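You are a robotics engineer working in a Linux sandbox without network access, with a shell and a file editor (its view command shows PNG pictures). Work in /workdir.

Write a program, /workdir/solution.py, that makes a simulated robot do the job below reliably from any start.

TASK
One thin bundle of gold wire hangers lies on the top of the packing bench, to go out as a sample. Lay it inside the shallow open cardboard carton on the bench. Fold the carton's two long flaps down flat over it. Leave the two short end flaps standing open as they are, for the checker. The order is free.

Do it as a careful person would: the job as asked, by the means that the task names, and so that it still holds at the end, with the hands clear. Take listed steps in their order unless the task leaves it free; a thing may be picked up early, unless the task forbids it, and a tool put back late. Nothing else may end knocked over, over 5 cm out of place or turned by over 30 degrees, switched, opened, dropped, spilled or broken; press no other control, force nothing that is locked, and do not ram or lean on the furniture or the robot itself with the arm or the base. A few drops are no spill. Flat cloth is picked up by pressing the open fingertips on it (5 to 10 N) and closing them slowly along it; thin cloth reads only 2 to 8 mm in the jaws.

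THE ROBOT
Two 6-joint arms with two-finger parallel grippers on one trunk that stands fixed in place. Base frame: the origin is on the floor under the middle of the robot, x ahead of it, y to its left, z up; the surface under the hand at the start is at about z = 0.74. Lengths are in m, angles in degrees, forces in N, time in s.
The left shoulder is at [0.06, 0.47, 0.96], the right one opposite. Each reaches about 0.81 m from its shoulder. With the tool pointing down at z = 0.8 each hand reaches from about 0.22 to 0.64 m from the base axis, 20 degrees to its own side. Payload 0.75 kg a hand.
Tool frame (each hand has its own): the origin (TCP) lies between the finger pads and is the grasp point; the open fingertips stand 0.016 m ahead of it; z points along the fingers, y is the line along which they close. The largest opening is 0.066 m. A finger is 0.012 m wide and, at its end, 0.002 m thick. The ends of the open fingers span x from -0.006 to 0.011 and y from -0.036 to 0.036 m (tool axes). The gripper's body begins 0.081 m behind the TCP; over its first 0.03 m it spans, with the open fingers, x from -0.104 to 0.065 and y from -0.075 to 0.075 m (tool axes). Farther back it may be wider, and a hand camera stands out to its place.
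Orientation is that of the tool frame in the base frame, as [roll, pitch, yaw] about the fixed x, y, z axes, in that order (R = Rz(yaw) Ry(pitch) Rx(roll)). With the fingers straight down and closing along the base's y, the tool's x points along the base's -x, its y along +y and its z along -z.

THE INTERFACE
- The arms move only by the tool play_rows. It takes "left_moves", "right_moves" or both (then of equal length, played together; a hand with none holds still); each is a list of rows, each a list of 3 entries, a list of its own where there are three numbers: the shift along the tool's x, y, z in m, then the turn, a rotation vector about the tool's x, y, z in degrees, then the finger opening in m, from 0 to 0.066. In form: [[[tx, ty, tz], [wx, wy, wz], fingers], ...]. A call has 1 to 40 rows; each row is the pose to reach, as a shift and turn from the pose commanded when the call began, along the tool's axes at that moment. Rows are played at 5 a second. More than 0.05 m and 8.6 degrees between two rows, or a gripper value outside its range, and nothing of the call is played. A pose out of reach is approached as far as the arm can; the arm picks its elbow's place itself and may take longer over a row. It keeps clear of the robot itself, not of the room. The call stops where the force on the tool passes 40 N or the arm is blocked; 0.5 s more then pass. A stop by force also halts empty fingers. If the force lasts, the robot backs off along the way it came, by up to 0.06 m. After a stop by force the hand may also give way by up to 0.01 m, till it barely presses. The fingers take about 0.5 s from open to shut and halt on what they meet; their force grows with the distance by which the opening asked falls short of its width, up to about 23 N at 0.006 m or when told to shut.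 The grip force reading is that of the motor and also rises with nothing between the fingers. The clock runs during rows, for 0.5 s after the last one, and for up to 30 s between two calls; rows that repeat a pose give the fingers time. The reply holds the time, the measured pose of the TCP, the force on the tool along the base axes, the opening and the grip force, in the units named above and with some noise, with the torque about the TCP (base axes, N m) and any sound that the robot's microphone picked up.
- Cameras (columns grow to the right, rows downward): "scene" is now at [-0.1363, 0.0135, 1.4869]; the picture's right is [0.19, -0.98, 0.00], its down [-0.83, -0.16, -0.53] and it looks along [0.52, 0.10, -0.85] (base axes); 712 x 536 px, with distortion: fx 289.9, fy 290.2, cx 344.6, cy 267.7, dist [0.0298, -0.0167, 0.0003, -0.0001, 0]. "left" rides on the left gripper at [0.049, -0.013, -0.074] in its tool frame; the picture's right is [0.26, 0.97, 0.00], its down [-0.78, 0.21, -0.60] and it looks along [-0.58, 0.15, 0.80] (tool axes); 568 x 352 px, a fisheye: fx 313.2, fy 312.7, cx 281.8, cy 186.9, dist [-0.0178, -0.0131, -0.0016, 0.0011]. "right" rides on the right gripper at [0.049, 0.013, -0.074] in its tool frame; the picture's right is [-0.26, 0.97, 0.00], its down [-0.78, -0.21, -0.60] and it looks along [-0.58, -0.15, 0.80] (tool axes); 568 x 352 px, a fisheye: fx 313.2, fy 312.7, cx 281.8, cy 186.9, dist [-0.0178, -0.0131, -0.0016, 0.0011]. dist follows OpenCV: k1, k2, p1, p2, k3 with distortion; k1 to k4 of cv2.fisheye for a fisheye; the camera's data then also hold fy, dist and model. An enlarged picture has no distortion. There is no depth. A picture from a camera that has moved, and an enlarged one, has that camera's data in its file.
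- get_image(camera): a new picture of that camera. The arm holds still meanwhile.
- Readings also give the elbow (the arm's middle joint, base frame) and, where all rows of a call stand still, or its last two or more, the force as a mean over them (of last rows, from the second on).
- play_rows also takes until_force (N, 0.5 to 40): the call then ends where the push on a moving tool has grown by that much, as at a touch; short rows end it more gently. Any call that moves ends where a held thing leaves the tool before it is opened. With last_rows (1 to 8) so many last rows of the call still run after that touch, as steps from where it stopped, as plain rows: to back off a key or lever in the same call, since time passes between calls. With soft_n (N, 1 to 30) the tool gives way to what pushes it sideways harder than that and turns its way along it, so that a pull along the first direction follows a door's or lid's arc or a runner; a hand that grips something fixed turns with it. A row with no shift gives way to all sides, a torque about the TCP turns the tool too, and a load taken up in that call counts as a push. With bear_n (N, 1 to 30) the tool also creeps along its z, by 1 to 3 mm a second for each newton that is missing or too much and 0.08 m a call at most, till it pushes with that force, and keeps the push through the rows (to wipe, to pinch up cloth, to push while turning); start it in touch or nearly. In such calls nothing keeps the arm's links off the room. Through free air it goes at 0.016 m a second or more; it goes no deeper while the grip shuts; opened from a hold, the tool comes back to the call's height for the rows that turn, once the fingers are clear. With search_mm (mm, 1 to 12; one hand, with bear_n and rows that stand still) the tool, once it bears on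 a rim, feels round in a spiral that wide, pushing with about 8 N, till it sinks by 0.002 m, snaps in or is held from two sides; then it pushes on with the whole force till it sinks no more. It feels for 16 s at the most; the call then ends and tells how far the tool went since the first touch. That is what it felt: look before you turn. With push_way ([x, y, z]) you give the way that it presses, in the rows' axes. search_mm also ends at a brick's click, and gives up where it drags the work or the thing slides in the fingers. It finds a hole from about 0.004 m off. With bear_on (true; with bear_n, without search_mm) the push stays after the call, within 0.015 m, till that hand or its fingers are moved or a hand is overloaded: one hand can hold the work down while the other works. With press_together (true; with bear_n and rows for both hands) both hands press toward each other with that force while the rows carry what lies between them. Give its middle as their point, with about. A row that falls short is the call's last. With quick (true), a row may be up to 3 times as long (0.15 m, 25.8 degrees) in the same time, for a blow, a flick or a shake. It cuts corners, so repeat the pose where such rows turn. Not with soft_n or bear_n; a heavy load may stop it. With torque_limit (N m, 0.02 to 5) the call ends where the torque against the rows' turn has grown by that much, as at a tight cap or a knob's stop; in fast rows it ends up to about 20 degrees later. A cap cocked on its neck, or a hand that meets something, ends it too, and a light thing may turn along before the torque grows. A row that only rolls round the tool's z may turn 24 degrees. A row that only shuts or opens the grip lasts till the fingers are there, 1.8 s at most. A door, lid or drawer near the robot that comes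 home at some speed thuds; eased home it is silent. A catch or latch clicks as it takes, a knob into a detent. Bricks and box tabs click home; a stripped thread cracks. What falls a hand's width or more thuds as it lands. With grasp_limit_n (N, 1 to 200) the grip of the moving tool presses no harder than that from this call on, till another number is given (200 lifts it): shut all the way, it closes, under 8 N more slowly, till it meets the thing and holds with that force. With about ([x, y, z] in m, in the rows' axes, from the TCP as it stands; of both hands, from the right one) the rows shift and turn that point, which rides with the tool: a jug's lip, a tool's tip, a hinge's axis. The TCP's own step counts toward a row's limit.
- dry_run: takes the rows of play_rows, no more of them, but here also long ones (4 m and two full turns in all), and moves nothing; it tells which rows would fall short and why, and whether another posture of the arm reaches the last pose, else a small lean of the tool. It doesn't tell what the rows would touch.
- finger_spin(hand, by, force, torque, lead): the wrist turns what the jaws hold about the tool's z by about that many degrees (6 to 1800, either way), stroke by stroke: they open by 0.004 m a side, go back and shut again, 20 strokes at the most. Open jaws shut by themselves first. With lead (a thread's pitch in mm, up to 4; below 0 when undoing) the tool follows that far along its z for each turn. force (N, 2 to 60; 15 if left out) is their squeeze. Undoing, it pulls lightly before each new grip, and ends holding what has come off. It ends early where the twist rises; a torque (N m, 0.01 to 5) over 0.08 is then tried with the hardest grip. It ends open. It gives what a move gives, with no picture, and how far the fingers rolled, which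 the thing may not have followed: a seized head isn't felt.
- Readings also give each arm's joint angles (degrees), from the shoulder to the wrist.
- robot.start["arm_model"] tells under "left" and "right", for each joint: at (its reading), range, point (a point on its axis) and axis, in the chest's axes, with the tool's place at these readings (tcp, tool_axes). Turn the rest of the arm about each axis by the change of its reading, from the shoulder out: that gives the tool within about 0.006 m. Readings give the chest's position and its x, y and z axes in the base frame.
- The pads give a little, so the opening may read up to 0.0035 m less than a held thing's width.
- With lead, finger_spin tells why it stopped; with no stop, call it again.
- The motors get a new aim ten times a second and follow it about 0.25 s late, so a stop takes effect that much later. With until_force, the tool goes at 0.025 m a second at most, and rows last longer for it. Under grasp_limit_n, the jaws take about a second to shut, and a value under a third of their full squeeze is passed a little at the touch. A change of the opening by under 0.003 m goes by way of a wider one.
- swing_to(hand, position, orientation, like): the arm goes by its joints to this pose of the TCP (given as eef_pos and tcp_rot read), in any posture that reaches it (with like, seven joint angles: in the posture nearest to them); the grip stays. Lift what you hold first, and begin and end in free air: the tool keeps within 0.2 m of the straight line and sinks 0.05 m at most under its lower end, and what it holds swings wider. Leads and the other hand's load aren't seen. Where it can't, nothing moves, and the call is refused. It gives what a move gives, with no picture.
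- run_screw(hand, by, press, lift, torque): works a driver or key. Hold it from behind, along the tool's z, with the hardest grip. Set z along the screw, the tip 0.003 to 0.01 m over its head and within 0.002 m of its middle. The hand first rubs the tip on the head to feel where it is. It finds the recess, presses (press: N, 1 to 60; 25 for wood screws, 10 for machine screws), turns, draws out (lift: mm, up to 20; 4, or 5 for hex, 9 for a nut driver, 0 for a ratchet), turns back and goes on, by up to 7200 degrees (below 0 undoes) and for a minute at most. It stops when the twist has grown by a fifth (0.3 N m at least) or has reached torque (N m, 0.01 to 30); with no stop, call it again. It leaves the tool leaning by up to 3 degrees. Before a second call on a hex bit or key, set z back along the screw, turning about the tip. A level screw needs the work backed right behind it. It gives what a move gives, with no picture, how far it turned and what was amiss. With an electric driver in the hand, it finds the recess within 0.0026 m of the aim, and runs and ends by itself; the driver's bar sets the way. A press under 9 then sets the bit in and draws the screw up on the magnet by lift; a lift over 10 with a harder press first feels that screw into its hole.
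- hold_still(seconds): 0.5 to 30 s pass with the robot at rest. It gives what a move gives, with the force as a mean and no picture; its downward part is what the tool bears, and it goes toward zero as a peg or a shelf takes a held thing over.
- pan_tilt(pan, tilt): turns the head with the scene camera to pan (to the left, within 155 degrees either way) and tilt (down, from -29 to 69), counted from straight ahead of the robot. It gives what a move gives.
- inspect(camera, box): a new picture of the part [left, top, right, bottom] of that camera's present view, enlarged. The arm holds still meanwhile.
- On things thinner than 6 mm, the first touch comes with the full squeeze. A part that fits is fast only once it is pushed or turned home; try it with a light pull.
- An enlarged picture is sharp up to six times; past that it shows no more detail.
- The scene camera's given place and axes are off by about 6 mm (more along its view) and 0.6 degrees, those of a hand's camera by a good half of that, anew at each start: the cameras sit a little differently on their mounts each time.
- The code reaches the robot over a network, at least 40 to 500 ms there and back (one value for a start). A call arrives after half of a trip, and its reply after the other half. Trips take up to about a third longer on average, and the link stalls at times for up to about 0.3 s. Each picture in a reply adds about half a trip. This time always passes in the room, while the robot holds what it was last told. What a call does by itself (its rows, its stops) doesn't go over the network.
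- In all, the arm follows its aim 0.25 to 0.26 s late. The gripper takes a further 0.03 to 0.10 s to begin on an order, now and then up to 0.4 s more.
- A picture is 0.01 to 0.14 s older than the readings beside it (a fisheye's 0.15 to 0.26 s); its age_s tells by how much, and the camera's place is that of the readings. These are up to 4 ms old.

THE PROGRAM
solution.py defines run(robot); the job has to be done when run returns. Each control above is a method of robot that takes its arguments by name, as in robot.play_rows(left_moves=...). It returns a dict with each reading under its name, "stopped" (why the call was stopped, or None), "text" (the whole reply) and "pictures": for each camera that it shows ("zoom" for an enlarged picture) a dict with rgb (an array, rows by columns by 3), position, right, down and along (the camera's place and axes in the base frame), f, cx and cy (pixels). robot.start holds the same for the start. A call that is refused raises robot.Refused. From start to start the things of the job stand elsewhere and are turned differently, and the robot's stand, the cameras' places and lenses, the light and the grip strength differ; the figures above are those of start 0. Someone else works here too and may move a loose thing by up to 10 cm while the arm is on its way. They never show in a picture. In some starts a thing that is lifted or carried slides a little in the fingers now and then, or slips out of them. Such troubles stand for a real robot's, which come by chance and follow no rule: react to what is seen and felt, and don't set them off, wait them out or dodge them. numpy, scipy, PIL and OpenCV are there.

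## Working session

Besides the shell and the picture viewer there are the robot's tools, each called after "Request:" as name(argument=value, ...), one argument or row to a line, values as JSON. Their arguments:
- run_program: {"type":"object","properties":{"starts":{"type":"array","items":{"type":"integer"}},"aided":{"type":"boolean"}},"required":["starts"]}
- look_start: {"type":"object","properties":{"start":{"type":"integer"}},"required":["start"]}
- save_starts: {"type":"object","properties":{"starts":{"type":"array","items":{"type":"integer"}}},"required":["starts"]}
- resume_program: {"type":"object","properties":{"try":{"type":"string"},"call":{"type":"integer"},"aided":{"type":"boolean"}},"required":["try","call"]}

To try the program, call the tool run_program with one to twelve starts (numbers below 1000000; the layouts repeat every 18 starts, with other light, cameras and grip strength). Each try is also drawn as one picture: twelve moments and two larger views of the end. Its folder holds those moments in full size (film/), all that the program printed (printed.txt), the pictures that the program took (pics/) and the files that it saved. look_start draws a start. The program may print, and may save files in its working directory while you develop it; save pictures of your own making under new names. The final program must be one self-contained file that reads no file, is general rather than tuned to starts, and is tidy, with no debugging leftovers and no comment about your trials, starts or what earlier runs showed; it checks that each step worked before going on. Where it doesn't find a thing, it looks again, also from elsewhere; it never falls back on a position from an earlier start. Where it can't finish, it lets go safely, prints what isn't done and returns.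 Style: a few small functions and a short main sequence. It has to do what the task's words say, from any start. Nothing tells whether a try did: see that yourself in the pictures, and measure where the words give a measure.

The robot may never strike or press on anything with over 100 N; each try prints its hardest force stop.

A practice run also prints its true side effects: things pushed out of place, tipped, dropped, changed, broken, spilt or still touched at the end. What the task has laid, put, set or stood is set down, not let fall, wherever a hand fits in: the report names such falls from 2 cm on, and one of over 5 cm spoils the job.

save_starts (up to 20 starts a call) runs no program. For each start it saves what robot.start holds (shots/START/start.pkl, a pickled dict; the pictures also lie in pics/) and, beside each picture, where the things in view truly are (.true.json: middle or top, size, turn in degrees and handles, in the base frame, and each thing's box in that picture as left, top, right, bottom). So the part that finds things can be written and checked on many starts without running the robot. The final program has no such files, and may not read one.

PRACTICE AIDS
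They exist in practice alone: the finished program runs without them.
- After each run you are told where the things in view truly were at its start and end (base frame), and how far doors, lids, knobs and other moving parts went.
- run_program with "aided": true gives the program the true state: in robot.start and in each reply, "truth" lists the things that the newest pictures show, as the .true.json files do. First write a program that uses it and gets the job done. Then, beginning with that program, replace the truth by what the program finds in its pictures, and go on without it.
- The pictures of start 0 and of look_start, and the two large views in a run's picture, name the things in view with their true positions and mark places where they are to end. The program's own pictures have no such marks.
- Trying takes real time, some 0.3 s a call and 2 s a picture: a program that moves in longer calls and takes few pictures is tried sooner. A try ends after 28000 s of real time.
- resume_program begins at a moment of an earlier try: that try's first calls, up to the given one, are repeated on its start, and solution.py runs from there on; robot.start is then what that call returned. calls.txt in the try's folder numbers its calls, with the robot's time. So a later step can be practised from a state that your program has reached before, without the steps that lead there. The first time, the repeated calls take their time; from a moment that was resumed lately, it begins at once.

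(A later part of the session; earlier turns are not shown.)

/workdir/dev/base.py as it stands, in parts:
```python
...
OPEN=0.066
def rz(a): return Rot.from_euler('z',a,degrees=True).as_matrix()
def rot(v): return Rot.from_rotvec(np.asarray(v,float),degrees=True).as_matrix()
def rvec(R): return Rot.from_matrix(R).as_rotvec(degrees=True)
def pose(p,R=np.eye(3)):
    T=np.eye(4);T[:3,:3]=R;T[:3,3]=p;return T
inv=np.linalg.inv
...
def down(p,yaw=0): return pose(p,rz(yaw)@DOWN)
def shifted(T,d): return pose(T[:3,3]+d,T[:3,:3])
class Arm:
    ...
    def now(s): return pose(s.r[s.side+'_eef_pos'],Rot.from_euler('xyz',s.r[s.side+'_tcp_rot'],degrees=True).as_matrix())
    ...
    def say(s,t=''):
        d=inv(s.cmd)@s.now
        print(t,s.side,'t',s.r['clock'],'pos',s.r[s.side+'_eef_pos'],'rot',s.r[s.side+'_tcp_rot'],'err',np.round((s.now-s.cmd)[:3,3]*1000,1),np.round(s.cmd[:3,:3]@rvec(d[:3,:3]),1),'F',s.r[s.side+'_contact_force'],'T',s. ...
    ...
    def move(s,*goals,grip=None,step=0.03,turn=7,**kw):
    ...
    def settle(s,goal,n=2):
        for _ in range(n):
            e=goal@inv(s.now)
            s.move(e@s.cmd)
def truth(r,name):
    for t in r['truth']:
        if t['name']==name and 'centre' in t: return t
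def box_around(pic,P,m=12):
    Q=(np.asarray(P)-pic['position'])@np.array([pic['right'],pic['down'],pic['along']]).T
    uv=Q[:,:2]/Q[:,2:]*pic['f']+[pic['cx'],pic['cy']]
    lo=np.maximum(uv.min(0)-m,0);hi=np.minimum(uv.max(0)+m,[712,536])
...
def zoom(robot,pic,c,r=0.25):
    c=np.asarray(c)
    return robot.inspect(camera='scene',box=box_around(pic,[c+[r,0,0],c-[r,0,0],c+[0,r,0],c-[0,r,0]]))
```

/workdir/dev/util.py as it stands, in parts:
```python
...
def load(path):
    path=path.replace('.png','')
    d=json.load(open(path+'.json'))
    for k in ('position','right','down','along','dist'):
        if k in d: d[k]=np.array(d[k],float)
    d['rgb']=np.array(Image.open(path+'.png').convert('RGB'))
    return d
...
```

View /tmp/a.png

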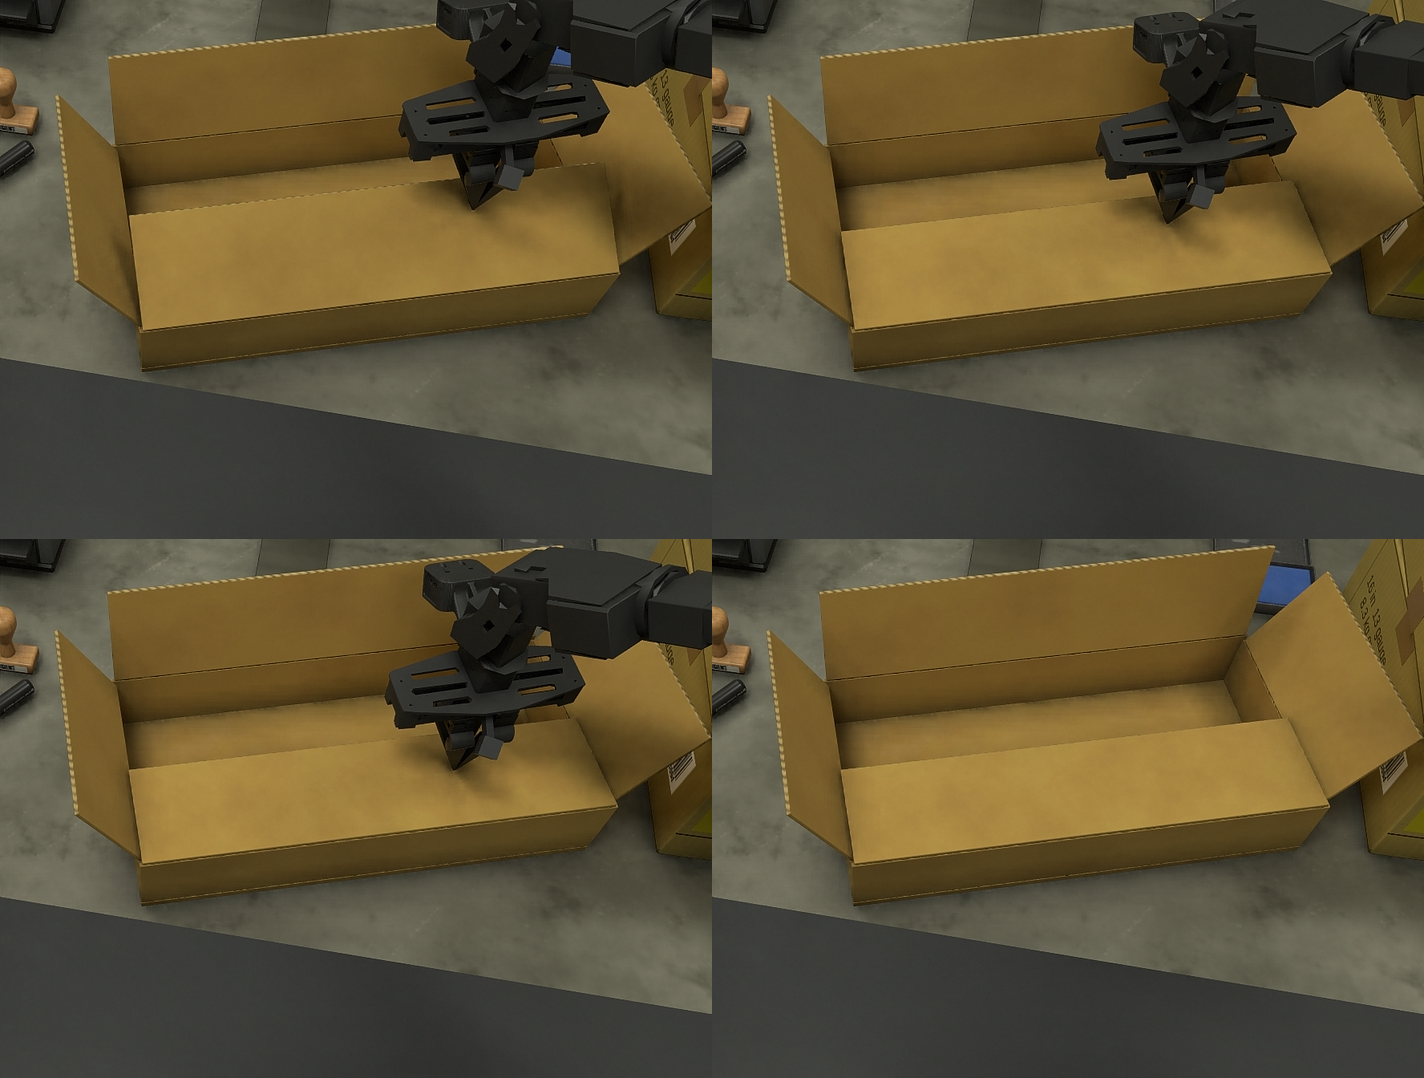

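```bash
cd /workdir/dev && cat > ik.py <<'EOF'
from base import *
import pickle
S=pickle.load(open('/workdir/shots/0/start.pkl','rb'))
def fk(side,q,jac=False):
    m=S['arm_model'][side];T=np.eye(4);ax=[];pt=[]
    for a,p,at,qq in zip(m['axis'],m['point'],m['at'],q):
        a=np.array(a,float);p=np.array(p)+[0,0,0.96]
        ax.append(T[:3,:3]@a);pt.append((T@[*p,1])[:3])
        R=rot(a*(qq-at));T=T@pose(p-R@p,R)
    E=T@pose(np.array(m['tcp'])+[0,0,0.96],Rot.from_matrix(np.array(m['tool_axes']).T).as_matrix())
    if jac: return E,np.array([np.r_[np.cross(a,E[:3,3]-p),0.2*a] for a,p in zip(ax,pt)]).T,pt
    return E
def ik(side,T,q):
    q=np.array(q,float)
    for _ in range(60):
        E,J,_p=fk(side,q,True)
        e=np.r_[T[:3,3]-E[:3,3],0.2*np.radians(rvec(T[:3,:3]@E[:3,:3].T))]
        if np.linalg.norm(e)<1e-4: break
        d=np.degrees(np.linalg.solve(J.T@J+1e-5*np.eye(7),J.T@e));q+=d*min(1,10/np.abs(d).max())
    return q,np.linalg.norm(e)
def follow(side,poses,q=None):
    q=q if q is not None else S['arm_model'][side]['at'];a=fk(side,q);out=[];Q=[]
    for b in poses:
        w=rvec(a[:3,:3].T@b[:3,:3]);d=b[:3,3]-a[:3,3];worst=0
        for k in range(1,16):
            q,e=ik(side,pose(a[:3,3]+d*k/15,a[:3,:3]@rot(w*k/15)),q);Q.append(q);worst=max(worst,e)
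        out.append((np.round(np.delete(q,2)).astype(int).tolist(),round(worst,3)));a=b
    return out,np.array(Q)
EOF
cat > t.py <<'EOF'
from ik import *
import json
def hold(p,along,lean):  # tool x along 'along' (deg, bundle frame), wrist leaning toward +x
    return pose(p,rz(along)@rot([0,lean,0])@np.diag([1.,-1,-1]))
GL=hold([0,-0.093,0.004],0,0)
FLIP=pose([0,0,0],np.diag([-1.,1,-1]))
B0=pose([0.378,0.503,0.754],rz(-90))
H=pose([0.33,0.0,1.14],rot([-85,0,0])@rz(180))
mid=pose([0.36,0.2,1.03],rz(180))
print(follow('left',[shifted(B0,[0,0,.1])@GL,B0@GL,shifted(B0,[0,0,.22])@GL,mid@GL,H@GL,H@GL@pose([0,0,-0.08]),down([0.33,0.45,1.1])])[0])
for i in range(18):
    c=[t for t in json.load(open(f'../shots/{i}/pics/000_scene.true.json'))['things'] if t['name']=='sample carton' and 'centre' in t][0]
    C=pose([*c['centre'][:2],0.758],rz(c['yaw']));sh=inv(C)@[0.06,-0.47,0.96,1]
    if sh[1]>0: C=C@pose([0,0,0],rz(180));sh=inv(C)@[0.06,-0.47,0.96,1]
    s=np.sign(sh[0])
    for flip in (0,1):
        GR=hold([s*0.042,-0.002,0.004],-25 if s>0 else 205,15)@pose([0,0,0],rz(180*flip))
        Hr=H@FLIP
        mid=pose([0.38,-0.12,1.06],rz(0))
        o,Q=follow('right',[Hr@GR@pose([0,0,-0.1]),Hr@GR,mid@GR,shifted(C,[0,0,0.2])@pose([0,0,0],rot([8,0,0]))@GR,C@GR])
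        print(i,s,flip,round(np.degrees(np.arctan2(C[1,1],C[0,1]))),o[1],o[3],o[4],'J4',Q[:,4].min().round(),Q[:,4].max().round(),'J6',Q[:,6].min().round(),Q[:,6].max().round(),'J5',Q[:,5].min().round())
EOF
python3 t.py
```

```text
[([-8, -9, 143, 0, 46, 82], np.float64(0.0)), ([-8, 13, 147, 0, 20, 81], np.float64(0.0)), ([-8, -23, 129, 0, 74, 82], np.float64(0.0)), ([31, -2, 97, 0, 85, 30], np.float64(0.0)), ([44, 14, 111, 114, 52, -42], np.float64(0.0)), ([34, 5, 122, 108, 61, -40], np.float64(0.0)), ([4, -16, 100, 0, 97, 4], np.float64(0.0))]
0 1.0 0 18 ([38, 24, 88, 110, 73, -184], np.float64(0.0)) ([44, 18, 87, 7, 56, -43], np.float64(0.0)) ([42, 40, 92, 16, 38, -52], np.float64(0.0)) J4 -23.0 128.0 J6 -187.0 47.0 J5 3.0
0 1.0 1 18 ([38, 24, 88, 110, 73, -4], np.float64(0.0)) ([44, 18, 87, 7, 56, 137], np.float64(0.0)) ([42, 40, 92, 16, 38, 128], np.float64(0.0)) J4 6.0 110.0 J6 -7.0 137.0 J5 38.0
1 1.0 0 19 ([38, 24, 88, 110, 73, -184], np.float64(0.0)) ([37, 34, 62, 9, 67, -51], np.float64(0.0)) ([36, 53, 65, 14, 53, -56], np.float64(0.0)) J4 -23.0 128.0 J6 -187.0 47.0 J5 3.0
1 1.0 1 19 ([38, 24, 88, 110, 73, -4], np.float64(0.0)) ([37, 33, 62, 9, 67, 129], np.float64(0.0)) ([36, 53, 65, 14, 53, 124], np.float64(0.0)) J4 6.0 110.0 J6 -7.0 129.0 J5 53.0
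2 1.0 0 16 ([38, 24, 88, 110, 73, -184], np.float64(0.0)) ([46, 21, 82, 6, 58, -38], np.float64(0.0)) ([44, 42, 86, 14, 40, -47], np.float64(0.0)) J4 -23.0 128.0 J6 -187.0 47.0 J5 3.0
2 1.0 1 16 ([38, 24, 88, 110, 73, -4], np.float64(0.0)) ([46, 21, 82, 6, 58, 141], np.float64(0.0)) ([44, 42, 86, 14, 40, 133], np.float64(0.0)) J4 6.0 110.0 J6 -7.0 141.0 J5 40.0
3 1.0 0 38 ([38, 24, 88, 110, 73, -184], np.float64(0.0)) ([43, 38, 54, 13, 73, -64], np.float64(0.0)) ([42, 57, 57, 15, 60, -68], np.float64(0.0)) J4 -23.0 128.0 J6 -187.0 47.0 J5 3.0
3 1.0 1 38 ([38, 24, 88, 110, 73, -4], np.float64(0.0)) ([43, 38, 54, 13, 73, 116], np.float64(0.0)) ([42, 57, 57, 15, 60, 112], np.float64(0.0)) J4 6.0 110.0 J6 -7.0 116.0 J5 60.0
4 1.0 0 -26 ([38, 24, 88, 110, 73, -184], np.float64(0.0)) ([50, 20, 84, -12, 60, 15], np.float64(0.0)) ([47, 39, 94, -4, 33, 11], np.float64(0.0)) J4 -23.0 128.0 J6 -187.0 47.0 J5 3.0
4 1.0 1 -26 ([38, 24, 88, 110, 73, -4], np.float64(0.0)) ([50, 20, 84, -12, 60, 195], np.float64(0.0)) ([47, 39, 94, -4, 33, 191], np.float64(0.0)) J4 -12.0 110.0 J6 -7.0 195.0 J5 33.0
5 -1.0 0 84 ([57, 3, 119, 153, 47, -90], np.float64(0.0)) ([44, 16, 90, -2, 54, 27], np.float64(0.0)) ([46, 38, 96, -12, 34, 37], np.float64(0.0)) J4 -12.0 153.0 J6 -90.0 51.0 J5 24.0
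5 -1.0 1 84 ([57, 3, 119, 153, 47, 90], np.float64(0.0)) ([44, 16, 91, -2, 54, 207], np.float64(0.0)) ([46, 38, 96, -12, 34, 217], np.float64(0.0)) J4 -12.0 153.0 J6 57.0 217.0 J5 23.0
6 1.0 0 22 ([38, 24, 88, 110, 73, -184], np.float64(0.0)) ([41, 24, 77, 9, 61, -50], np.float64(0.0)) ([40, 45, 81, 16, 45, -57], np.float64(0.0)) J4 -23.0 128.0 J6 -187.0 47.0 J5 3.0
6 1.0 1 22 ([38, 24, 88, 110, 73, -4], np.float64(0.0)) ([41, 24, 77, 9, 61, 130], np.float64(0.0)) ([40, 45, 81, 16, 45, 123], np.float64(0.0)) J4 6.0 110.0 J6 -7.0 130.0 J5 45.0
7 1.0 0 20 ([38, 24, 88, 110, 73, -184], np.float64(0.0)) ([35, 33, 62, 10, 68, -54], np.float64(0.0)) ([34, 53, 65, 14, 53, -59], np.float64(0.0)) J4 -23.0 128.0 J6 -187.0 47.0 J5 3.0
7 1.0 1 20 ([38, 24, 88, 110, 73, -4], np.float64(0.0)) ([35, 33, 62, 10, 68, 126], np.float64(0.0)) ([34, 52, 65, 15, 53, 121], np.float64(0.0)) J4 6.0 110.0 J6 -7.0 126.0 J5 53.0
8 1.0 0 2 ([38, 24, 88, 110, 73, -184], np.float64(0.0)) ([53, 19, 85, -3, 56, -13], np.float64(0.0)) ([51, 40, 92, 7, 35, -22], np.float64(0.0)) J4 -23.0 128.0 J6 -187.0 47.0 J5 3.0
8 1.0 1 2 ([38, 24, 88, 110, 73, -4], np.float64(0.0)) ([53, 19, 85, -3, 56, 167], np.float64(0.0)) ([51, 40, 92, 7, 34, 158], np.float64(0.0)) J4 -3.0 110.0 J6 -7.0 167.0 J5 34.0
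9 1.0 0 43 ([38, 24, 88, 110, 73, -184], np.float64(0.0)) ([38, 34, 61, 15, 72, -74], np.float64(0.0)) ([39, 53, 64, 16, 58, -78], np.float64(0.0)) J4 -23.0 128.0 J6 -187.0 47.0 J5 3.0
9 1.0 1 43 ([38, 24, 88, 110, 73, -4], np.float64(0.0)) ([38, 34, 61, 15, 72, 106], np.float64(0.0)) ([39, 53, 64, 17, 58, 102], np.float64(0.0)) J4 6.0 110.0 J6 -7.0 106.0 J5 58.0
10 -1.0 0 107 ([57, 3, 119, 153, 47, -90], np.float64(0.0)) ([24, 17, 89, 14, 60, -23], np.float64(0.0)) ([28, 36, 99, 7, 31, -20], np.float64(0.0)) J4 -7.0 153.0 J6 -90.0 51.0 J5 24.0
10 -1.0 1 107 ([57, 3, 119, 153, 47, 90], np.float64(0.0)) ([24, 17, 89, 14, 60, 157], np.float64(0.0)) ([28, 36, 99, 7, 31, 160], np.float64(0.0)) J4 -8.0 153.0 J6 57.0 210.0 J5 23.0
11 -1.0 0 60 ([57, 3, 119, 153, 47, -90], np.float64(0.0)) ([49, 20, 83, -12, 60, 59], np.float64(0.0)) ([50, 42, 87, -18, 44, 67], np.float64(0.0)) J4 -18.0 153.0 J6 -90.0 67.0 J5 24.0
11 -1.0 1 60 ([57, 3, 119, 153, 47, 90], np.float64(0.0)) ([49, 20, 83, -12, 60, 240], np.float64(0.0)) ([50, 42, 87, -18, 44, 247], np.float64(0.0)) J4 -18.0 153.0 J6 57.0 247.0 J5 23.0
12 -1.0 0 99 ([57, 3, 119, 153, 47, -90], np.float64(0.0)) ([48, 30, 68, 3, 63, 14], np.float64(0.0)) ([51, 48, 74, -6, 43, 21], np.float64(0.0)) J4 -7.0 153.0 J6 -90.0 51.0 J5 24.0
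12 -1.0 1 99 ([57, 3, 119, 153, 47, 90], np.float64(0.0)) ([48, 30, 68, 3, 63, 194], np.float64(0.0)) ([51, 48, 74, -6, 43, 201], np.float64(0.0)) J4 -8.0 153.0 J6 57.0 210.0 J5 23.0
13 1.0 0 -26 ([38, 24, 88, 110, 73, -184], np.float64(0.0)) ([53, 29, 70, -12, 66, 16], np.float64(0.0)) ([50, 45, 80, -4, 40, 13], np.float64(0.0)) J4 -23.0 128.0 J6 -187.0 47.0 J5 3.0
13 1.0 1 -26 ([38, 24, 88, 110, 73, -4], np.float64(0.0)) ([53, 29, 70, -12, 65, 196], np.float64(0.0)) ([50, 45, 80, -4, 40, 194], np.float64(0.0)) J4 -12.0 110.0 J6 -7.0 197.0 J5 40.0
14 1.0 0 -6 ([38, 24, 88, 110, 73, -184], np.float64(0.0)) ([44, 26, 75, -2, 60, -15], np.float64(0.0)) ([42, 45, 81, 7, 40, -22], np.float64(0.0)) J4 -23.0 128.0 J6 -187.0 47.0 J5 3.0
14 1.0 1 -6 ([38, 24, 88, 110, 73, -4], np.float64(0.0)) ([44, 26, 75, -2, 60, 165], np.float64(0.0)) ([42, 45, 81, 7, 40, 158], np.float64(0.0)) J4 -2.0 110.0 J6 -7.0 165.0 J5 40.0
15 1.0 0 23 ([38, 24, 88, 110, 73, -184], np.float64(0.0)) ([32, 24, 78, 13, 63, -62], np.float64(0.0)) ([31, 45, 81, 17, 47, -68], np.float64(0.0)) J4 -23.0 128.0 J6 -187.0 47.0 J5 3.0
15 1.0 1 23 ([38, 24, 88, 110, 73, -4], np.float64(0.0)) ([32, 24, 78, 13, 63, 118], np.float64(0.0)) ([31, 45, 81, 17, 47, 112], np.float64(0.0)) J4 6.0 110.0 J6 -7.0 118.0 J5 47.0
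16 1.0 0 40 ([38, 24, 88, 110, 73, -184], np.float64(0.0)) ([42, 41, 48, 13, 76, -66], np.float64(0.0)) ([42, 60, 51, 15, 63, -69], np.float64(0.0)) J4 -23.0 128.0 J6 -187.0 47.0 J5 3.0
16 1.0 1 40 ([38, 24, 88, 110, 73, -4], np.float64(0.0)) ([42, 41, 48, 14, 76, 114], np.float64(0.0)) ([42, 60, 51, 15, 63, 111], np.float64(0.0)) J4 6.0 110.0 J6 -7.0 114.0 J5 63.0
17 1.0 0 29 ([38, 24, 88, 110, 73, -184], np.float64(0.0)) ([45, 33, 63, 10, 67, -53], np.float64(0.0)) ([44, 52, 66, 14, 53, -58], np.float64(0.0)) J4 -23.0 128.0 J6 -187.0 47.0 J5 3.0
17 1.0 1 29 ([38, 24, 88, 110, 73, -4], np.float64(0.0)) ([45, 33, 63, 10, 67, 127], np.float64(0.0)) ([44, 52, 67, 15, 53, 122], np.float64(0.0)) J4 6.0 110.0 J6 -7.0 127.0 J5 53.0
```

```bash
cd /workdir/dev && cat > t.py <<'EOF'
from ik import *
import json
def hold(p,along,lean):  # tool x along 'along' (deg, bundle frame), wrist leaning toward +x
    return pose(p,rz(along)@rot([0,lean,0])@np.diag([1.,-1,-1]))
FLIP=pose([0,0,0],np.diag([-1.,1,-1]))
B0=pose([0.378,0.503,0.754],rz(-90))
def H(s): return pose([0.35,0.0,1.12],rot([-88,0,0])@rz(90-90*s+22*1))
for s in (1,-1):
  for sg in (1,-1):
    GL=hold([0,-0.093,0.004],90+90*s,0)
    Hs=pose([0.35,0.0,1.12],rot([-88,0,0])@rz(90-90*s+22*sg))
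    mid=pose([0.36,0.22,1.03],rz(90-90*s+22*sg))
    o,Q=follow('left',[shifted(B0,[0,0,.1])@GL,B0@GL,shifted(B0,[0,0,.22])@GL,mid@GL,Hs@GL,Hs@GL@pose([0,0,-0.08]),down([0.33,0.45,1.1])])
    GR=hold([s*0.042,-0.002,0.004],90-115*s,15)
    print(s,sg,'wire dir',(Hs@FLIP@GR)[:3,0].round(2),o, Q[:,5].min())
for i in range(18):
    c=[t for t in json.load(open(f'../shots/{i}/pics/000_scene.true.json'))['things'] if t['name']=='sample carton' and 'centre' in t][0]
    C=pose([*c['centre'][:2],0.758],rz(c['yaw']));sh=inv(C)@[0.06,-0.47,0.96,1]
    if sh[1]>0: C=C@pose([0,0,0],rz(180));sh=inv(C)@[0.06,-0.47,0.96,1]
    s=np.sign(sh[0])
    GR=hold([s*0.042,-0.002,0.004],90-115*s,15)
    Hr=pose([0.35,0.0,1.12],rot([-88,0,0])@rz(90-90*s-22*s))@FLIP
    mid=pose([0.36,-0.1,1.08],rot([-92,0,0])@Hr[:3,:3])
    o,Q=follow('right',[down([0.22,-0.3,1.1]),Hr@GR@pose([0,0,-0.1]),Hr@GR,mid@GR,shifted(C,[0,0,0.22])@pose([0,0,0],rot([8,0,0]))@GR,C@GR])
    print(i,s,round(np.degrees(np.arctan2(C[1,1],C[0,1]))),o[1][0],o[2][0],o[3][0],o[4],o[5],'J4',Q[:,4].min().round(),Q[:,4].max().round(),'J6',Q[:,6].min().round(),Q[:,6].max().round(),'J5',Q[:,5].min().round())
EOF
python3 t.py | sed 's/np.float64//g'
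```

```text
1 1 wire dir [-0.66  0.23  0.72] [([-8, -9, 143, 0, 46, -98], (0.0)), ([-8, 13, 147, 0, 20, -98], (0.0)), ([-8, -23, 129, 0, 74, -98], (0.0)), ([45, 24, 62, 0, 94, 67], (0.0)), ([40, 13, 83, 92, 50, 17], (0.0)), ([30, 4, 94, 92, 60, 14], (0.0)), ([4, -16, 100, 0, 97, 4], (0.0))] 20.07821724350835
1 -1 wire dir [-0.96  0.26  0.06] [([-8, -9, 143, 0, 46, -98], (0.0)), ([-8, 13, 147, 0, 20, -98], (0.0)), ([-8, -23, 129, 0, 74, -98], (0.0)), ([52, 14, 77, 0, 89, 30], (0.0)), ([47, 3, 95, 96, 44, -32], (0.0)), ([37, -7, 107, 94, 54, -32], (0.0)), ([4, -16, 100, 0, 97, 4], (0.0))] 20.07821724350835
-1 1 wire dir [-0.96  0.26 -0.04] [([-8, -9, 143, 0, 46, 82], (0.0)), ([-8, 13, 147, 0, 20, 81], (0.0)), ([-8, -23, 129, 0, 74, 82], (0.0)), ([32, -9, 105, 0, 84, 54], (0.0)), ([46, 15, 115, 122, 55, -27], (0.0)), ([36, 7, 126, 115, 63, -27], (0.0)), ([4, -16, 100, 0, 97, 4], (0.0))] 20.0883066516817
-1 -1 wire dir [-0.66  0.28 -0.7 ] [([-8, -9, 143, 0, 46, 82], (0.0)), ([-8, 13, 147, 0, 20, 81], (0.0)), ([-8, -23, 129, 0, 74, 82], (0.0)), ([26, 3, 92, 0, 86, 4], (0.0)), ([39, 23, 102, 113, 58, -63], (0.0)), ([29, 16, 113, 108, 66, -64], (0.0)), ([4, -16, 100, 0, 97, 4], (0.0))] 20.0883066516817
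0 1.0 18 [46, -12, 135, 135, 44, -51] [54, 4, 117, 144, 38, -56] [60, 11, 72, -13, 90, 62] ([44, 17, 85, 7, 60, -43], (0.0)) ([42, 40, 92, 16, 38, -52], (0.0)) J4 -13.0 144.0 J6 -56.0 63.0 J5 21.0
1 1.0 19 [46, -12, 135, 135, 44, -51] [54, 4, 117, 144, 38, -56] [60, 11, 72, -13, 90, 62] ([37, 33, 58, 9, 71, -50], (0.0)) ([36, 53, 65, 14, 53, -56], (0.0)) J4 -13.0 144.0 J6 -56.0 63.0 J5 21.0
2 1.0 16 [46, -12, 135, 135, 44, -51] [54, 4, 117, 144, 38, -56] [60, 11, 72, -13, 90, 62] ([46, 21, 79, 5, 61, -38], (0.0)) ([44, 42, 86, 14, 40, -47], (0.0)) J4 -13.0 144.0 J6 -56.0 63.0 J5 21.0
3 1.0 38 [46, -12, 135, 135, 44, -51] [54, 4, 117, 144, 38, -56] [60, 11, 72, -13, 90, 62] ([43, 38, 50, 13, 77, -63], (0.0)) ([42, 57, 57, 15, 60, -68], (0.0)) J4 -13.0 144.0 J6 -68.0 63.0 J5 21.0
4 1.0 -26 [46, -12, 135, 135, 44, -51] [54, 4, 117, 144, 38, -56] [60, 11, 72, -13, 90, 62] ([50, 19, 82, -12, 63, 14], (0.0)) ([47, 39, 94, -4, 33, 11], (0.0)) J4 -14.0 144.0 J6 -56.0 63.0 J5 21.0
5 -1.0 84 [46, -14, 133, 133, 43, -53] [54, 2, 115, 142, 36, -59] [61, 16, 66, -13, 90, 57] ([44, 15, 88, -2, 58, 27], (0.0)) ([46, 38, 96, -12, 34, 37], (0.0)) J4 -13.0 142.0 J6 -59.0 58.0 J5 21.0
6 1.0 22 [46, -12, 135, 135, 44, -51] [54, 4, 117, 144, 38, -56] [60, 11, 72, -13, 90, 62] ([41, 23, 75, 9, 64, -50], (0.0)) ([40, 45, 81, 16, 45, -57], (0.0)) J4 -13.0 144.0 J6 -57.0 63.0 J5 21.0
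7 1.0 20 [46, -12, 135, 135, 44, -51] [54, 4, 117, 144, 38, -56] [60, 11, 72, -13, 90, 62] ([35, 33, 59, 10, 71, -53], (0.0)) ([34, 53, 65, 14, 53, -59], (0.0)) J4 -13.0 144.0 J6 -59.0 63.0 J5 21.0
8 1.0 2 [46, -12, 135, 135, 44, -51] [54, 4, 117, 144, 38, -56] [60, 11, 72, -13, 90, 62] ([53, 18, 82, -3, 60, -14], (0.0)) ([51, 40, 92, 7, 35, -22], (0.0)) J4 -13.0 144.0 J6 -56.0 63.0 J5 21.0
9 1.0 43 [46, -12, 135, 135, 44, -51] [54, 4, 117, 144, 38, -56] [60, 11, 72, -13, 90, 62] ([38, 33, 58, 15, 76, -73], (0.0)) ([39, 53, 64, 16, 58, -78], (0.0)) J4 -13.0 144.0 J6 -78.0 63.0 J5 21.0
10 -1.0 107 [46, -14, 133, 133, 43, -53] [54, 2, 115, 142, 36, -59] [61, 16, 66, -13, 90, 57] ([24, 16, 86, 14, 63, -22], (0.0)) ([28, 36, 99, 7, 31, -20], (0.0)) J4 -13.0 142.0 J6 -59.0 58.0 J5 21.0
11 -1.0 60 [46, -14, 133, 133, 43, -53] [54, 2, 115, 142, 36, -59] [61, 16, 66, -13, 90, 57] ([49, 20, 81, -12, 64, 59], (0.0)) ([50, 42, 87, -18, 44, 67], (0.0)) J4 -18.0 142.0 J6 -59.0 67.0 J5 21.0
12 -1.0 99 [46, -14, 133, 133, 43, -53] [54, 2, 115, 142, 36, -59] [61, 16, 66, -13, 90, 57] ([48, 30, 64, 2, 66, 15], (0.0)) ([51, 48, 74, -6, 43, 21], (0.0)) J4 -13.0 142.0 J6 -59.0 58.0 J5 21.0
13 1.0 -26 [46, -12, 135, 135, 44, -51] [54, 4, 117, 144, 38, -56] [60, 11, 72, -13, 90, 62] ([53, 28, 67, -12, 69, 15], (0.0)) ([50, 45, 80, -4, 40, 13], (0.0)) J4 -14.0 144.0 J6 -56.0 63.0 J5 21.0
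14 1.0 -6 [46, -12, 135, 135, 44, -51] [54, 4, 117, 144, 38, -56] [60, 11, 72, -13, 90, 62] ([44, 25, 72, -2, 63, -15], (0.0)) ([42, 45, 81, 7, 40, -22], (0.0)) J4 -13.0 144.0 J6 -56.0 63.0 J5 21.0
15 1.0 23 [46, -12, 135, 135, 44, -51] [54, 4, 117, 144, 38, -56] [60, 11, 72, -13, 90, 62] ([32, 23, 75, 12, 66, -61], (0.0)) ([31, 45, 81, 17, 47, -68], (0.0)) J4 -13.0 144.0 J6 -68.0 63.0 J5 21.0
16 1.0 40 [46, -12, 135, 135, 44, -51] [54, 4, 117, 144, 38, -56] [60, 11, 72, -13, 90, 62] ([42, 42, 44, 13, 80, -65], (0.0)) ([42, 60, 51, 15, 63, -69], (0.0)) J4 -13.0 144.0 J6 -69.0 63.0 J5 21.0
17 1.0 29 [46, -12, 135, 135, 44, -51] [54, 4, 117, 144, 38, -56] [60, 11, 72, -13, 90, 62] ([45, 32, 60, 10, 71, -52], (0.0)) ([44, 52, 66, 14, 53, -58], (0.0)) J4 -13.0 144.0 J6 -58.0 63.0 J5 21.0
```

```bash
cd /workdir/dev && cat > e3.py <<'EOF'
def hold(p,along,lean): return pose(p,rz(along)@rot([0,lean,0])@np.diag([1.,-1,-1]))
FLIP=pose([0,0,0],np.diag([-1.,1,-1]))
NAME='thin hanger bundle'
def tb(r):
    b=truth(r,NAME)
    return None if b is None else (b['centre'],b['yaw'],b['tilt'],b['handles'][0],b['foot_top_z'])
def cmp(tag,arm,G):
    b=truth(arm.r,NAME)
    if b is None: print(tag,'unseen');return
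    B=arm.now@inv(G)
    v=np.array(b['centre'])-b['handles'][0]
    print(tag,'t',arm.r['clock'],'centre err (bundle axes mm)',np.round(B[:3,:3].T@(b['centre']-B[:3,3])*1000),'v-axis',np.round(np.degrees(B[:3,:3].T@v/0.093),1)[[0,2]],'w',arm.width,tb(arm.r))
def flaps(r): return [(t['name'][14:19],t['now']) for t in r['truth'] if 'flap' in t['name']], truth(r,'sample carton')
LOG=[]
def snap(robot,tag,r):
    for k,p in r['pictures'].items():
        LOG.append(dict(tag=tag,cam=k,pic=p,truth=r.get('truth'),L=ARMS[0].now,R=ARMS[1].now))
    return r
ARMS=[]
def run(robot):
    try: job(robot)
    finally: pickle.dump(LOG,open('log.pkl','wb'))
def job(robot):
    L=Arm(robot,'left');R=Arm(robot,'right');ARMS[:]=[L,R]
    LP=down([0.30,0.45,1.08]);RP=down([0.2,-0.33,1.12])
    R.move(RP);L.move(LP)
    robot.pan_tilt(pan=10,tilt=54)
    r=snap(robot,'wide',robot.get_image(camera='scene'));pic=r['pictures']['scene']
    c=truth(r,'sample carton');b=truth(r,NAME)
    snap(robot,'carton',zoom(robot,pic,[*c['centre'][:2],0.82],0.3))
    snap(robot,'bundle',zoom(robot,pic,b['centre'],0.24))
    def carton(r):
        c=truth(r,'sample carton')
        C=pose([*c['centre'][:2],0.758],rz(c['yaw']));sh=inv(C)@[0.06,-0.47,0.96,1]
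        if sh[1]>0: C=C@pose([0,0,0],rz(180));sh=inv(C)@[0.06,-0.47,0.96,1]
        return C,np.sign(sh[0])
    C,s=carton(r)
    GL=hold([0,-0.093,0.004],90+90*s,0);GR=hold([s*0.042,-0.002,0.004],90-115*s,15)
    for k in range(3):
        B=pose(b['centre'],rz(b['yaw']))
        L.move(shifted(B@GL,[0,0,0.15]),shifted(B@GL,[0,0,0.05]),grip=0.05);L.settle(shifted(B@GL,[0,0,0.05]),1)
        r=snap(robot,'above',zoom(robot,pic,b['centre'],0.28));b2=truth(r,NAME)
        if np.linalg.norm(np.subtract(b2['centre'],b['centre']))<0.003: break
        print('MOVED',b,b2);b=b2
    L.move(shifted(L.cmd,[0,0,-0.05]),step=0.012);L.say('down');print(tb(L.r))
    L.move(grip=0);L.say('shut');cmp('shut',L,GL)
    HR=pose([0.33,0,1.12],rz(-7)@rot([-88,0,0])@np.diag([-1.,-1,1]))
    H=HR@inv(GR)@FLIP
    if not L.move(shifted(L.cmd,[0,0,0.05]),step=0.012):L.say()
    cmp('lift',L,GL)
    mid=pose([0.36,0.22,1.03],rz(90-115*s))
    if not L.move(shifted(B,[0,0,0.22])@GL,mid@GL,step=0.025,turn=6):L.say()
    cmp('mid',L,GL)
    if not L.move(H@GL,step=0.025,turn=6):L.say()
    L.say('H');cmp('H',L,GL)
    if L.width<0.003: print('LOST');return
    Hn=L.now@inv(GL)@FLIP
    pre=Hn@GR@pose([0,0,-0.09])
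    R.move(pre,grip=OPEN);R.settle(pre,1);R.say('pre')
    snap(robot,'handover',robot.get_image(camera='right'))
    snap(robot,'handover',zoom(robot,pic,H[:3,3],0.22))
    R.move(R.cmd@pose([0,0,0.06]),step=0.015);R.settle(Hn@GR,1);R.say('in')
    snap(robot,'in',robot.get_image(camera='right'))
    R.move(grip=0);R.say('shut');cmp('both',R,GR)
    if R.width<0.003: print('MISSED');return
    L.move(grip=0.05);L.move(L.cmd@pose([0,0,-0.08]));L.move(LP)
    R.r=L.r;R.say('took');cmp('took',R,GR)
    mid=pose([0.36,-0.1,1.08],rot([-88,0,0])@rz(7)@Hn[:3,:3])
    r=snap(robot,'took',robot.get_image(camera='scene'));C,_=carton(r)
    hover=shifted(C,[0,0,0.21])@pose([0,0.006,0],rot([8,0,0]))
    if not R.move(mid@GR,shifted(hover,[0,0,0.03])@GR,hover@GR,step=0.025,turn=6):R.say()
    R.settle(hover@GR,1);R.say('hover');cmp('hover',R,GR)
    if R.width<0.003: print('LOST');return
    for z in (0.21,0.14,0.075):
        r=snap(robot,'hover%g'%z,zoom(robot,pic,[*C[:2,3],0.8+z/2],0.3));b=truth(r,NAME)
        want=shifted(C,[0,0,z-0.065])@pose([0,0.006,0])
        v=np.array(b['centre'])-b['handles'][0]
        dy=(np.degrees(np.arctan2(C[1,1],C[0,1]))-np.degrees(np.arctan2(v[1],v[0]))+180)%360-180
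        print('fix',np.round((want[:3,3]-b['centre'])*1000),round(dy,1))
        if z==0.075: break
        R.move(pose(want[:3,3],rz(dy))@pose(-np.array(b['centre']))@R.cmd,step=0.012);R.say(z);cmp(z,R,GR);print(flaps(R.r))
    R.move(shifted(R.cmd,-0.014*C[:3,1]),step=0.005);R.say('side');cmp('side',R,GR);print(flaps(R.r))
    for k in range(4):
        P=(R.cmd@inv(GR))[:3,3]
        R.move(pose(P+[0,0,-0.02],rot(-2.7*C[:3,0]*(k>0)))@pose(-P)@R.cmd,step=0.007);R.say('low');cmp('low',R,GR)
    snap(robot,'down',zoom(robot,pic,[*C[:2,3],0.82],0.3))
    R.move(grip=0.03);cmp('open',R,GR)
    R.move(shifted(R.cmd,[0,0,0.22]),RP);cmp('end',R,GR);print(flaps(R.r))
    snap(robot,'laid',zoom(robot,pic,[*C[:2,3],0.82],0.3))
EOF
cat base.py e3.py > ../solution.py
```

```text
(no output)
```

Request:
run_program(
  starts=[0,5],
  aided=true,
)

```text
start 0: the program crashed; ended at 7 s after 4 calls; force stops 0; side effects: none; picture: runs/005_start0/film.png
truly, at the start (base frame, m): thin hanger bundle middle [0.378, 0.503, 0.754], turned -90.0 degrees; sample carton top [0.397, -0.067, 0.748], turned -72.0 degrees; sample carton back flap middle [0.503, -0.032, 0.864], turned to -10.0 degrees (shut 90.0, open 0.0); sample carton front flap middle [0.284, -0.104, 0.862], turned to -20.0 degrees (shut 90.0, open 0.0); sample carton left flap middle [0.323, 0.155, 0.853], turned to -30.0 degrees (shut 90.0, open 0.0); sample carton right flap middle [0.47, -0.289, 0.853], turned to -30.0 degrees (shut 90.0, open 0.0); marker pen middle [0.41, 0.305, 0.749], turned -35.0 degrees; sample carton middle [0.397, -0.067, 0.777], turned -72.0 degrees; rubber stamp middle [0.5, 0.3, 0.779], turned -90.0 degrees; old returns label middle [0.45, -0.46, 1.011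], turned -86.0 degrees; lot card middle [0.415, 0.435, 0.74], turned -87.0 degrees; print key middle [0.659, 0.312, 0.832], slid to -0.0 (shut 0.0, open 0.003); printer power switch middle [0.658, 0.377, 0.834], slid to 0.0 (shut 0.0, open 0.016); sponge middle [0.53, 0.485, 0.756]; label printer middle [0.7, 0.34, 0.784], turned -90.0 degrees; wire hanger middle [0.725, 0.015, 0.887], turned -90.0 degrees
truly, at the end (base frame, m): thin hanger bundle middle [0.378, 0.503, 0.754], turned -90.0 degrees; sample carton top [0.397, -0.067, 0.748], turned -72.0 degrees; sample carton back flap middle [0.503, -0.032, 0.864], turned to -10.0 degrees (shut 90.0, open 0.0); sample carton front flap middle [0.284, -0.104, 0.862], turned to -20.0 degrees (shut 90.0, open 0.0); old returns label middle [0.45, -0.46, 1.011], turned -86.0 degrees; lot card middle [0.415, 0.435, 0.74], turned -87.0 degrees; sample carton left flap middle [0.323, 0.155, 0.853], turned to -30.0 degrees (shut 90.0, open 0.0); marker pen middle [0.41, 0.305, 0.749], turned -35.0 degrees; sample carton right flap middle [0.47, -0.289, 0.853], turned to -30.0 degrees (shut 90.0, open 0.0); sponge middle [0.53, 0.485, 0.756]; rubber stamp middle [0.5, 0.3, 0.779], turned -90.0 degrees; sealed cardboard box middle [0.548, -0.522, 0.942], turned -92.0 degrees; printer power switch middle [0.658, 0.377, 0.834], slid to 0.0 (shut 0.0, open 0.016)
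truly, parts that move: sample carton back flap turns from 90 (shut) to 0 (open) degrees: -10 at the start, -10 to -10 on the way, -10 at the end; sample carton front flap turns from 90 (shut) to 0 (open) degrees: -20 at the start, -20 to -20 on the way, -20 at the end; sample carton left flap turns from 90 (shut) to 0 (open) degrees: -30 at the start, -30 to -30 on the way, -30 at the end; sample carton right flap turns from 90 (shut) to 0 (open) degrees: -30 at the start, -30 to -30 on the way, -30 at the end; print key slides from 0 (shut) to 3 (open) mm: -0 at the start, -0 to -0 on the way, -0 at the end; printer power switch slides from 0 (shut) to 16 (open) mm: 0 at the start, 0 to 0 on the way, 0 at the end
Traceback (most recent call last):
  File "solution.py", line 77, in run
    try: job(robot)
         ~~~^^^^^^^
  File "solution.py", line 86, in job
    snap(robot,'carton',zoom(robot,pic,[*c['centre'][:2],0.82],0.3))
                                         ~^^^^^^^^^^
TypeError: 'NoneType' object is not subscriptable

start 5: the program crashed; ended at 7 s after 4 calls; force stops 0; side effects: none; picture: runs/005_start5/film.png
truly, at the start (base frame, m): thin hanger bundle middle [0.428, 0.503, 0.754], turned -90.0 degrees; sample carton top [0.46, -0.132, 0.748], turned 174.0 degrees; sample carton back flap middle [0.447, -0.243, 0.864], turned to -10.0 degrees (shut 90.0, open 0.0); sample carton front flap middle [0.473, -0.014, 0.862], turned to -20.0 degrees (shut 90.0, open 0.0); sample carton right flap middle [0.227, -0.105, 0.853], turned to -30.0 degrees (shut 90.0, open 0.0); old returns label middle [0.5, -0.46, 1.011], turned -86.0 degrees; sample carton middle [0.46, -0.132, 0.777], turned 174.0 degrees; marker pen middle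 [0.46, 0.305, 0.749], turned -35.0 degrees; rubber stamp middle [0.55, 0.3, 0.779], turned -90.0 degrees; sample carton left flap middle [0.693, -0.159, 0.853], turned to -30.0 degrees (shut 90.0, open 0.0); sealed cardboard box middle [0.598, -0.522, 0.942], turned -92.0 degrees; lot card middle [0.465, 0.435, 0.74], turned -87.0 degrees; print key middle [0.709, 0.312, 0.832], slid to -0.0 (shut 0.0, open 0.003)
truly, at the end (base frame, m): thin hanger bundle middle [0.428, 0.503, 0.754], turned -90.0 degrees; sample carton top [0.46, -0.132, 0.748], turned 174.0 degrees; sample carton back flap middle [0.447, -0.243, 0.864], turned to -10.0 degrees (shut 90.0, open 0.0); sample carton front flap middle [0.473, -0.014, 0.862], turned to -20.0 degrees (shut 90.0, open 0.0); old returns label middle [0.5, -0.46, 1.011], turned -86.0 degrees; sample carton right flap middle [0.227, -0.105, 0.853], turned to -30.0 degrees (shut 90.0, open 0.0); lot card middle [0.465, 0.435, 0.74], turned -87.0 degrees; marker pen middle [0.46, 0.305, 0.749], turned -35.0 degrees; sponge middle [0.58, 0.485, 0.756]; rubber stamp middle [0.55, 0.3, 0.779], turned -90.0 degrees
truly, parts that move: sample carton back flap turns from 90 (shut) to 0 (open) degrees: -10 at the start, -10 to -10 on the way, -10 at the end; sample carton front flap turns from 90 (shut) to 0 (open) degrees: -20 at the start, -20 to -20 on the way, -20 at the end; sample carton right flap turns from 90 (shut) to 0 (open) degrees: -30 at the start, -30 to -30 on the way, -30 at the end; sample carton left flap turns from 90 (shut) to 0 (open) degrees: -30 at the start, -30 to -30 on the way, -30 at the end; print key slides from 0 (shut) to 3 (open) mm: -0 at the start, -0 to -0 on the way, -0 at the end
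Traceback (most recent call last):
  File "solution.py", line 77, in run
    try: job(robot)
         ~~~^^^^^^^
  File "solution.py", line 86, in job
    snap(robot,'carton',zoom(robot,pic,[*c['centre'][:2],0.82],0.3))
                                         ~^^^^^^^^^^
TypeError: 'NoneType' object is not subscriptable
```

```bash
cd /workdir; python3 -c "
import pickle
L=pickle.load(open('runs/005_start0/log.pkl','rb'))
print([t['name'] for t in L[0]['truth']]); print(L[0]['truth'][1])"; ls runs/005_start0/pics
cd dev; python3 - <<'EOF'
s=open('base.py').read()
s=s.replace("""        if t['name']==name and 'centre' in t: return t
""","""        if t['name']==name and 'centre' in t: return t
    for t in r['truth']:
        if t['name']==name and 'top' in t: return dict(t,centre=[*t['top'][:2],0.777])
""")
open('base.py','w').write(s)
EOF
cat base.py e3.py > ../solution.py
```

```text
['thin hanger bundle', 'sample carton', 'sample carton back flap', 'sample carton front flap', 'old returns label', 'lot card', 'sample carton left flap', 'marker pen', 'sample carton right flap', 'sponge', 'rubber stamp', 'sealed cardboard box', 'printer power switch']
{'name': 'sample carton', 'top': [0.397, -0.067, 0.748], 'size': [0.409, 0.194], 'yaw': -72.0}
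000_left.json
000_left.png
000_right.json
000_right.png
000_scene.json
000_scene.png
005_scene.json
005_scene.png
```

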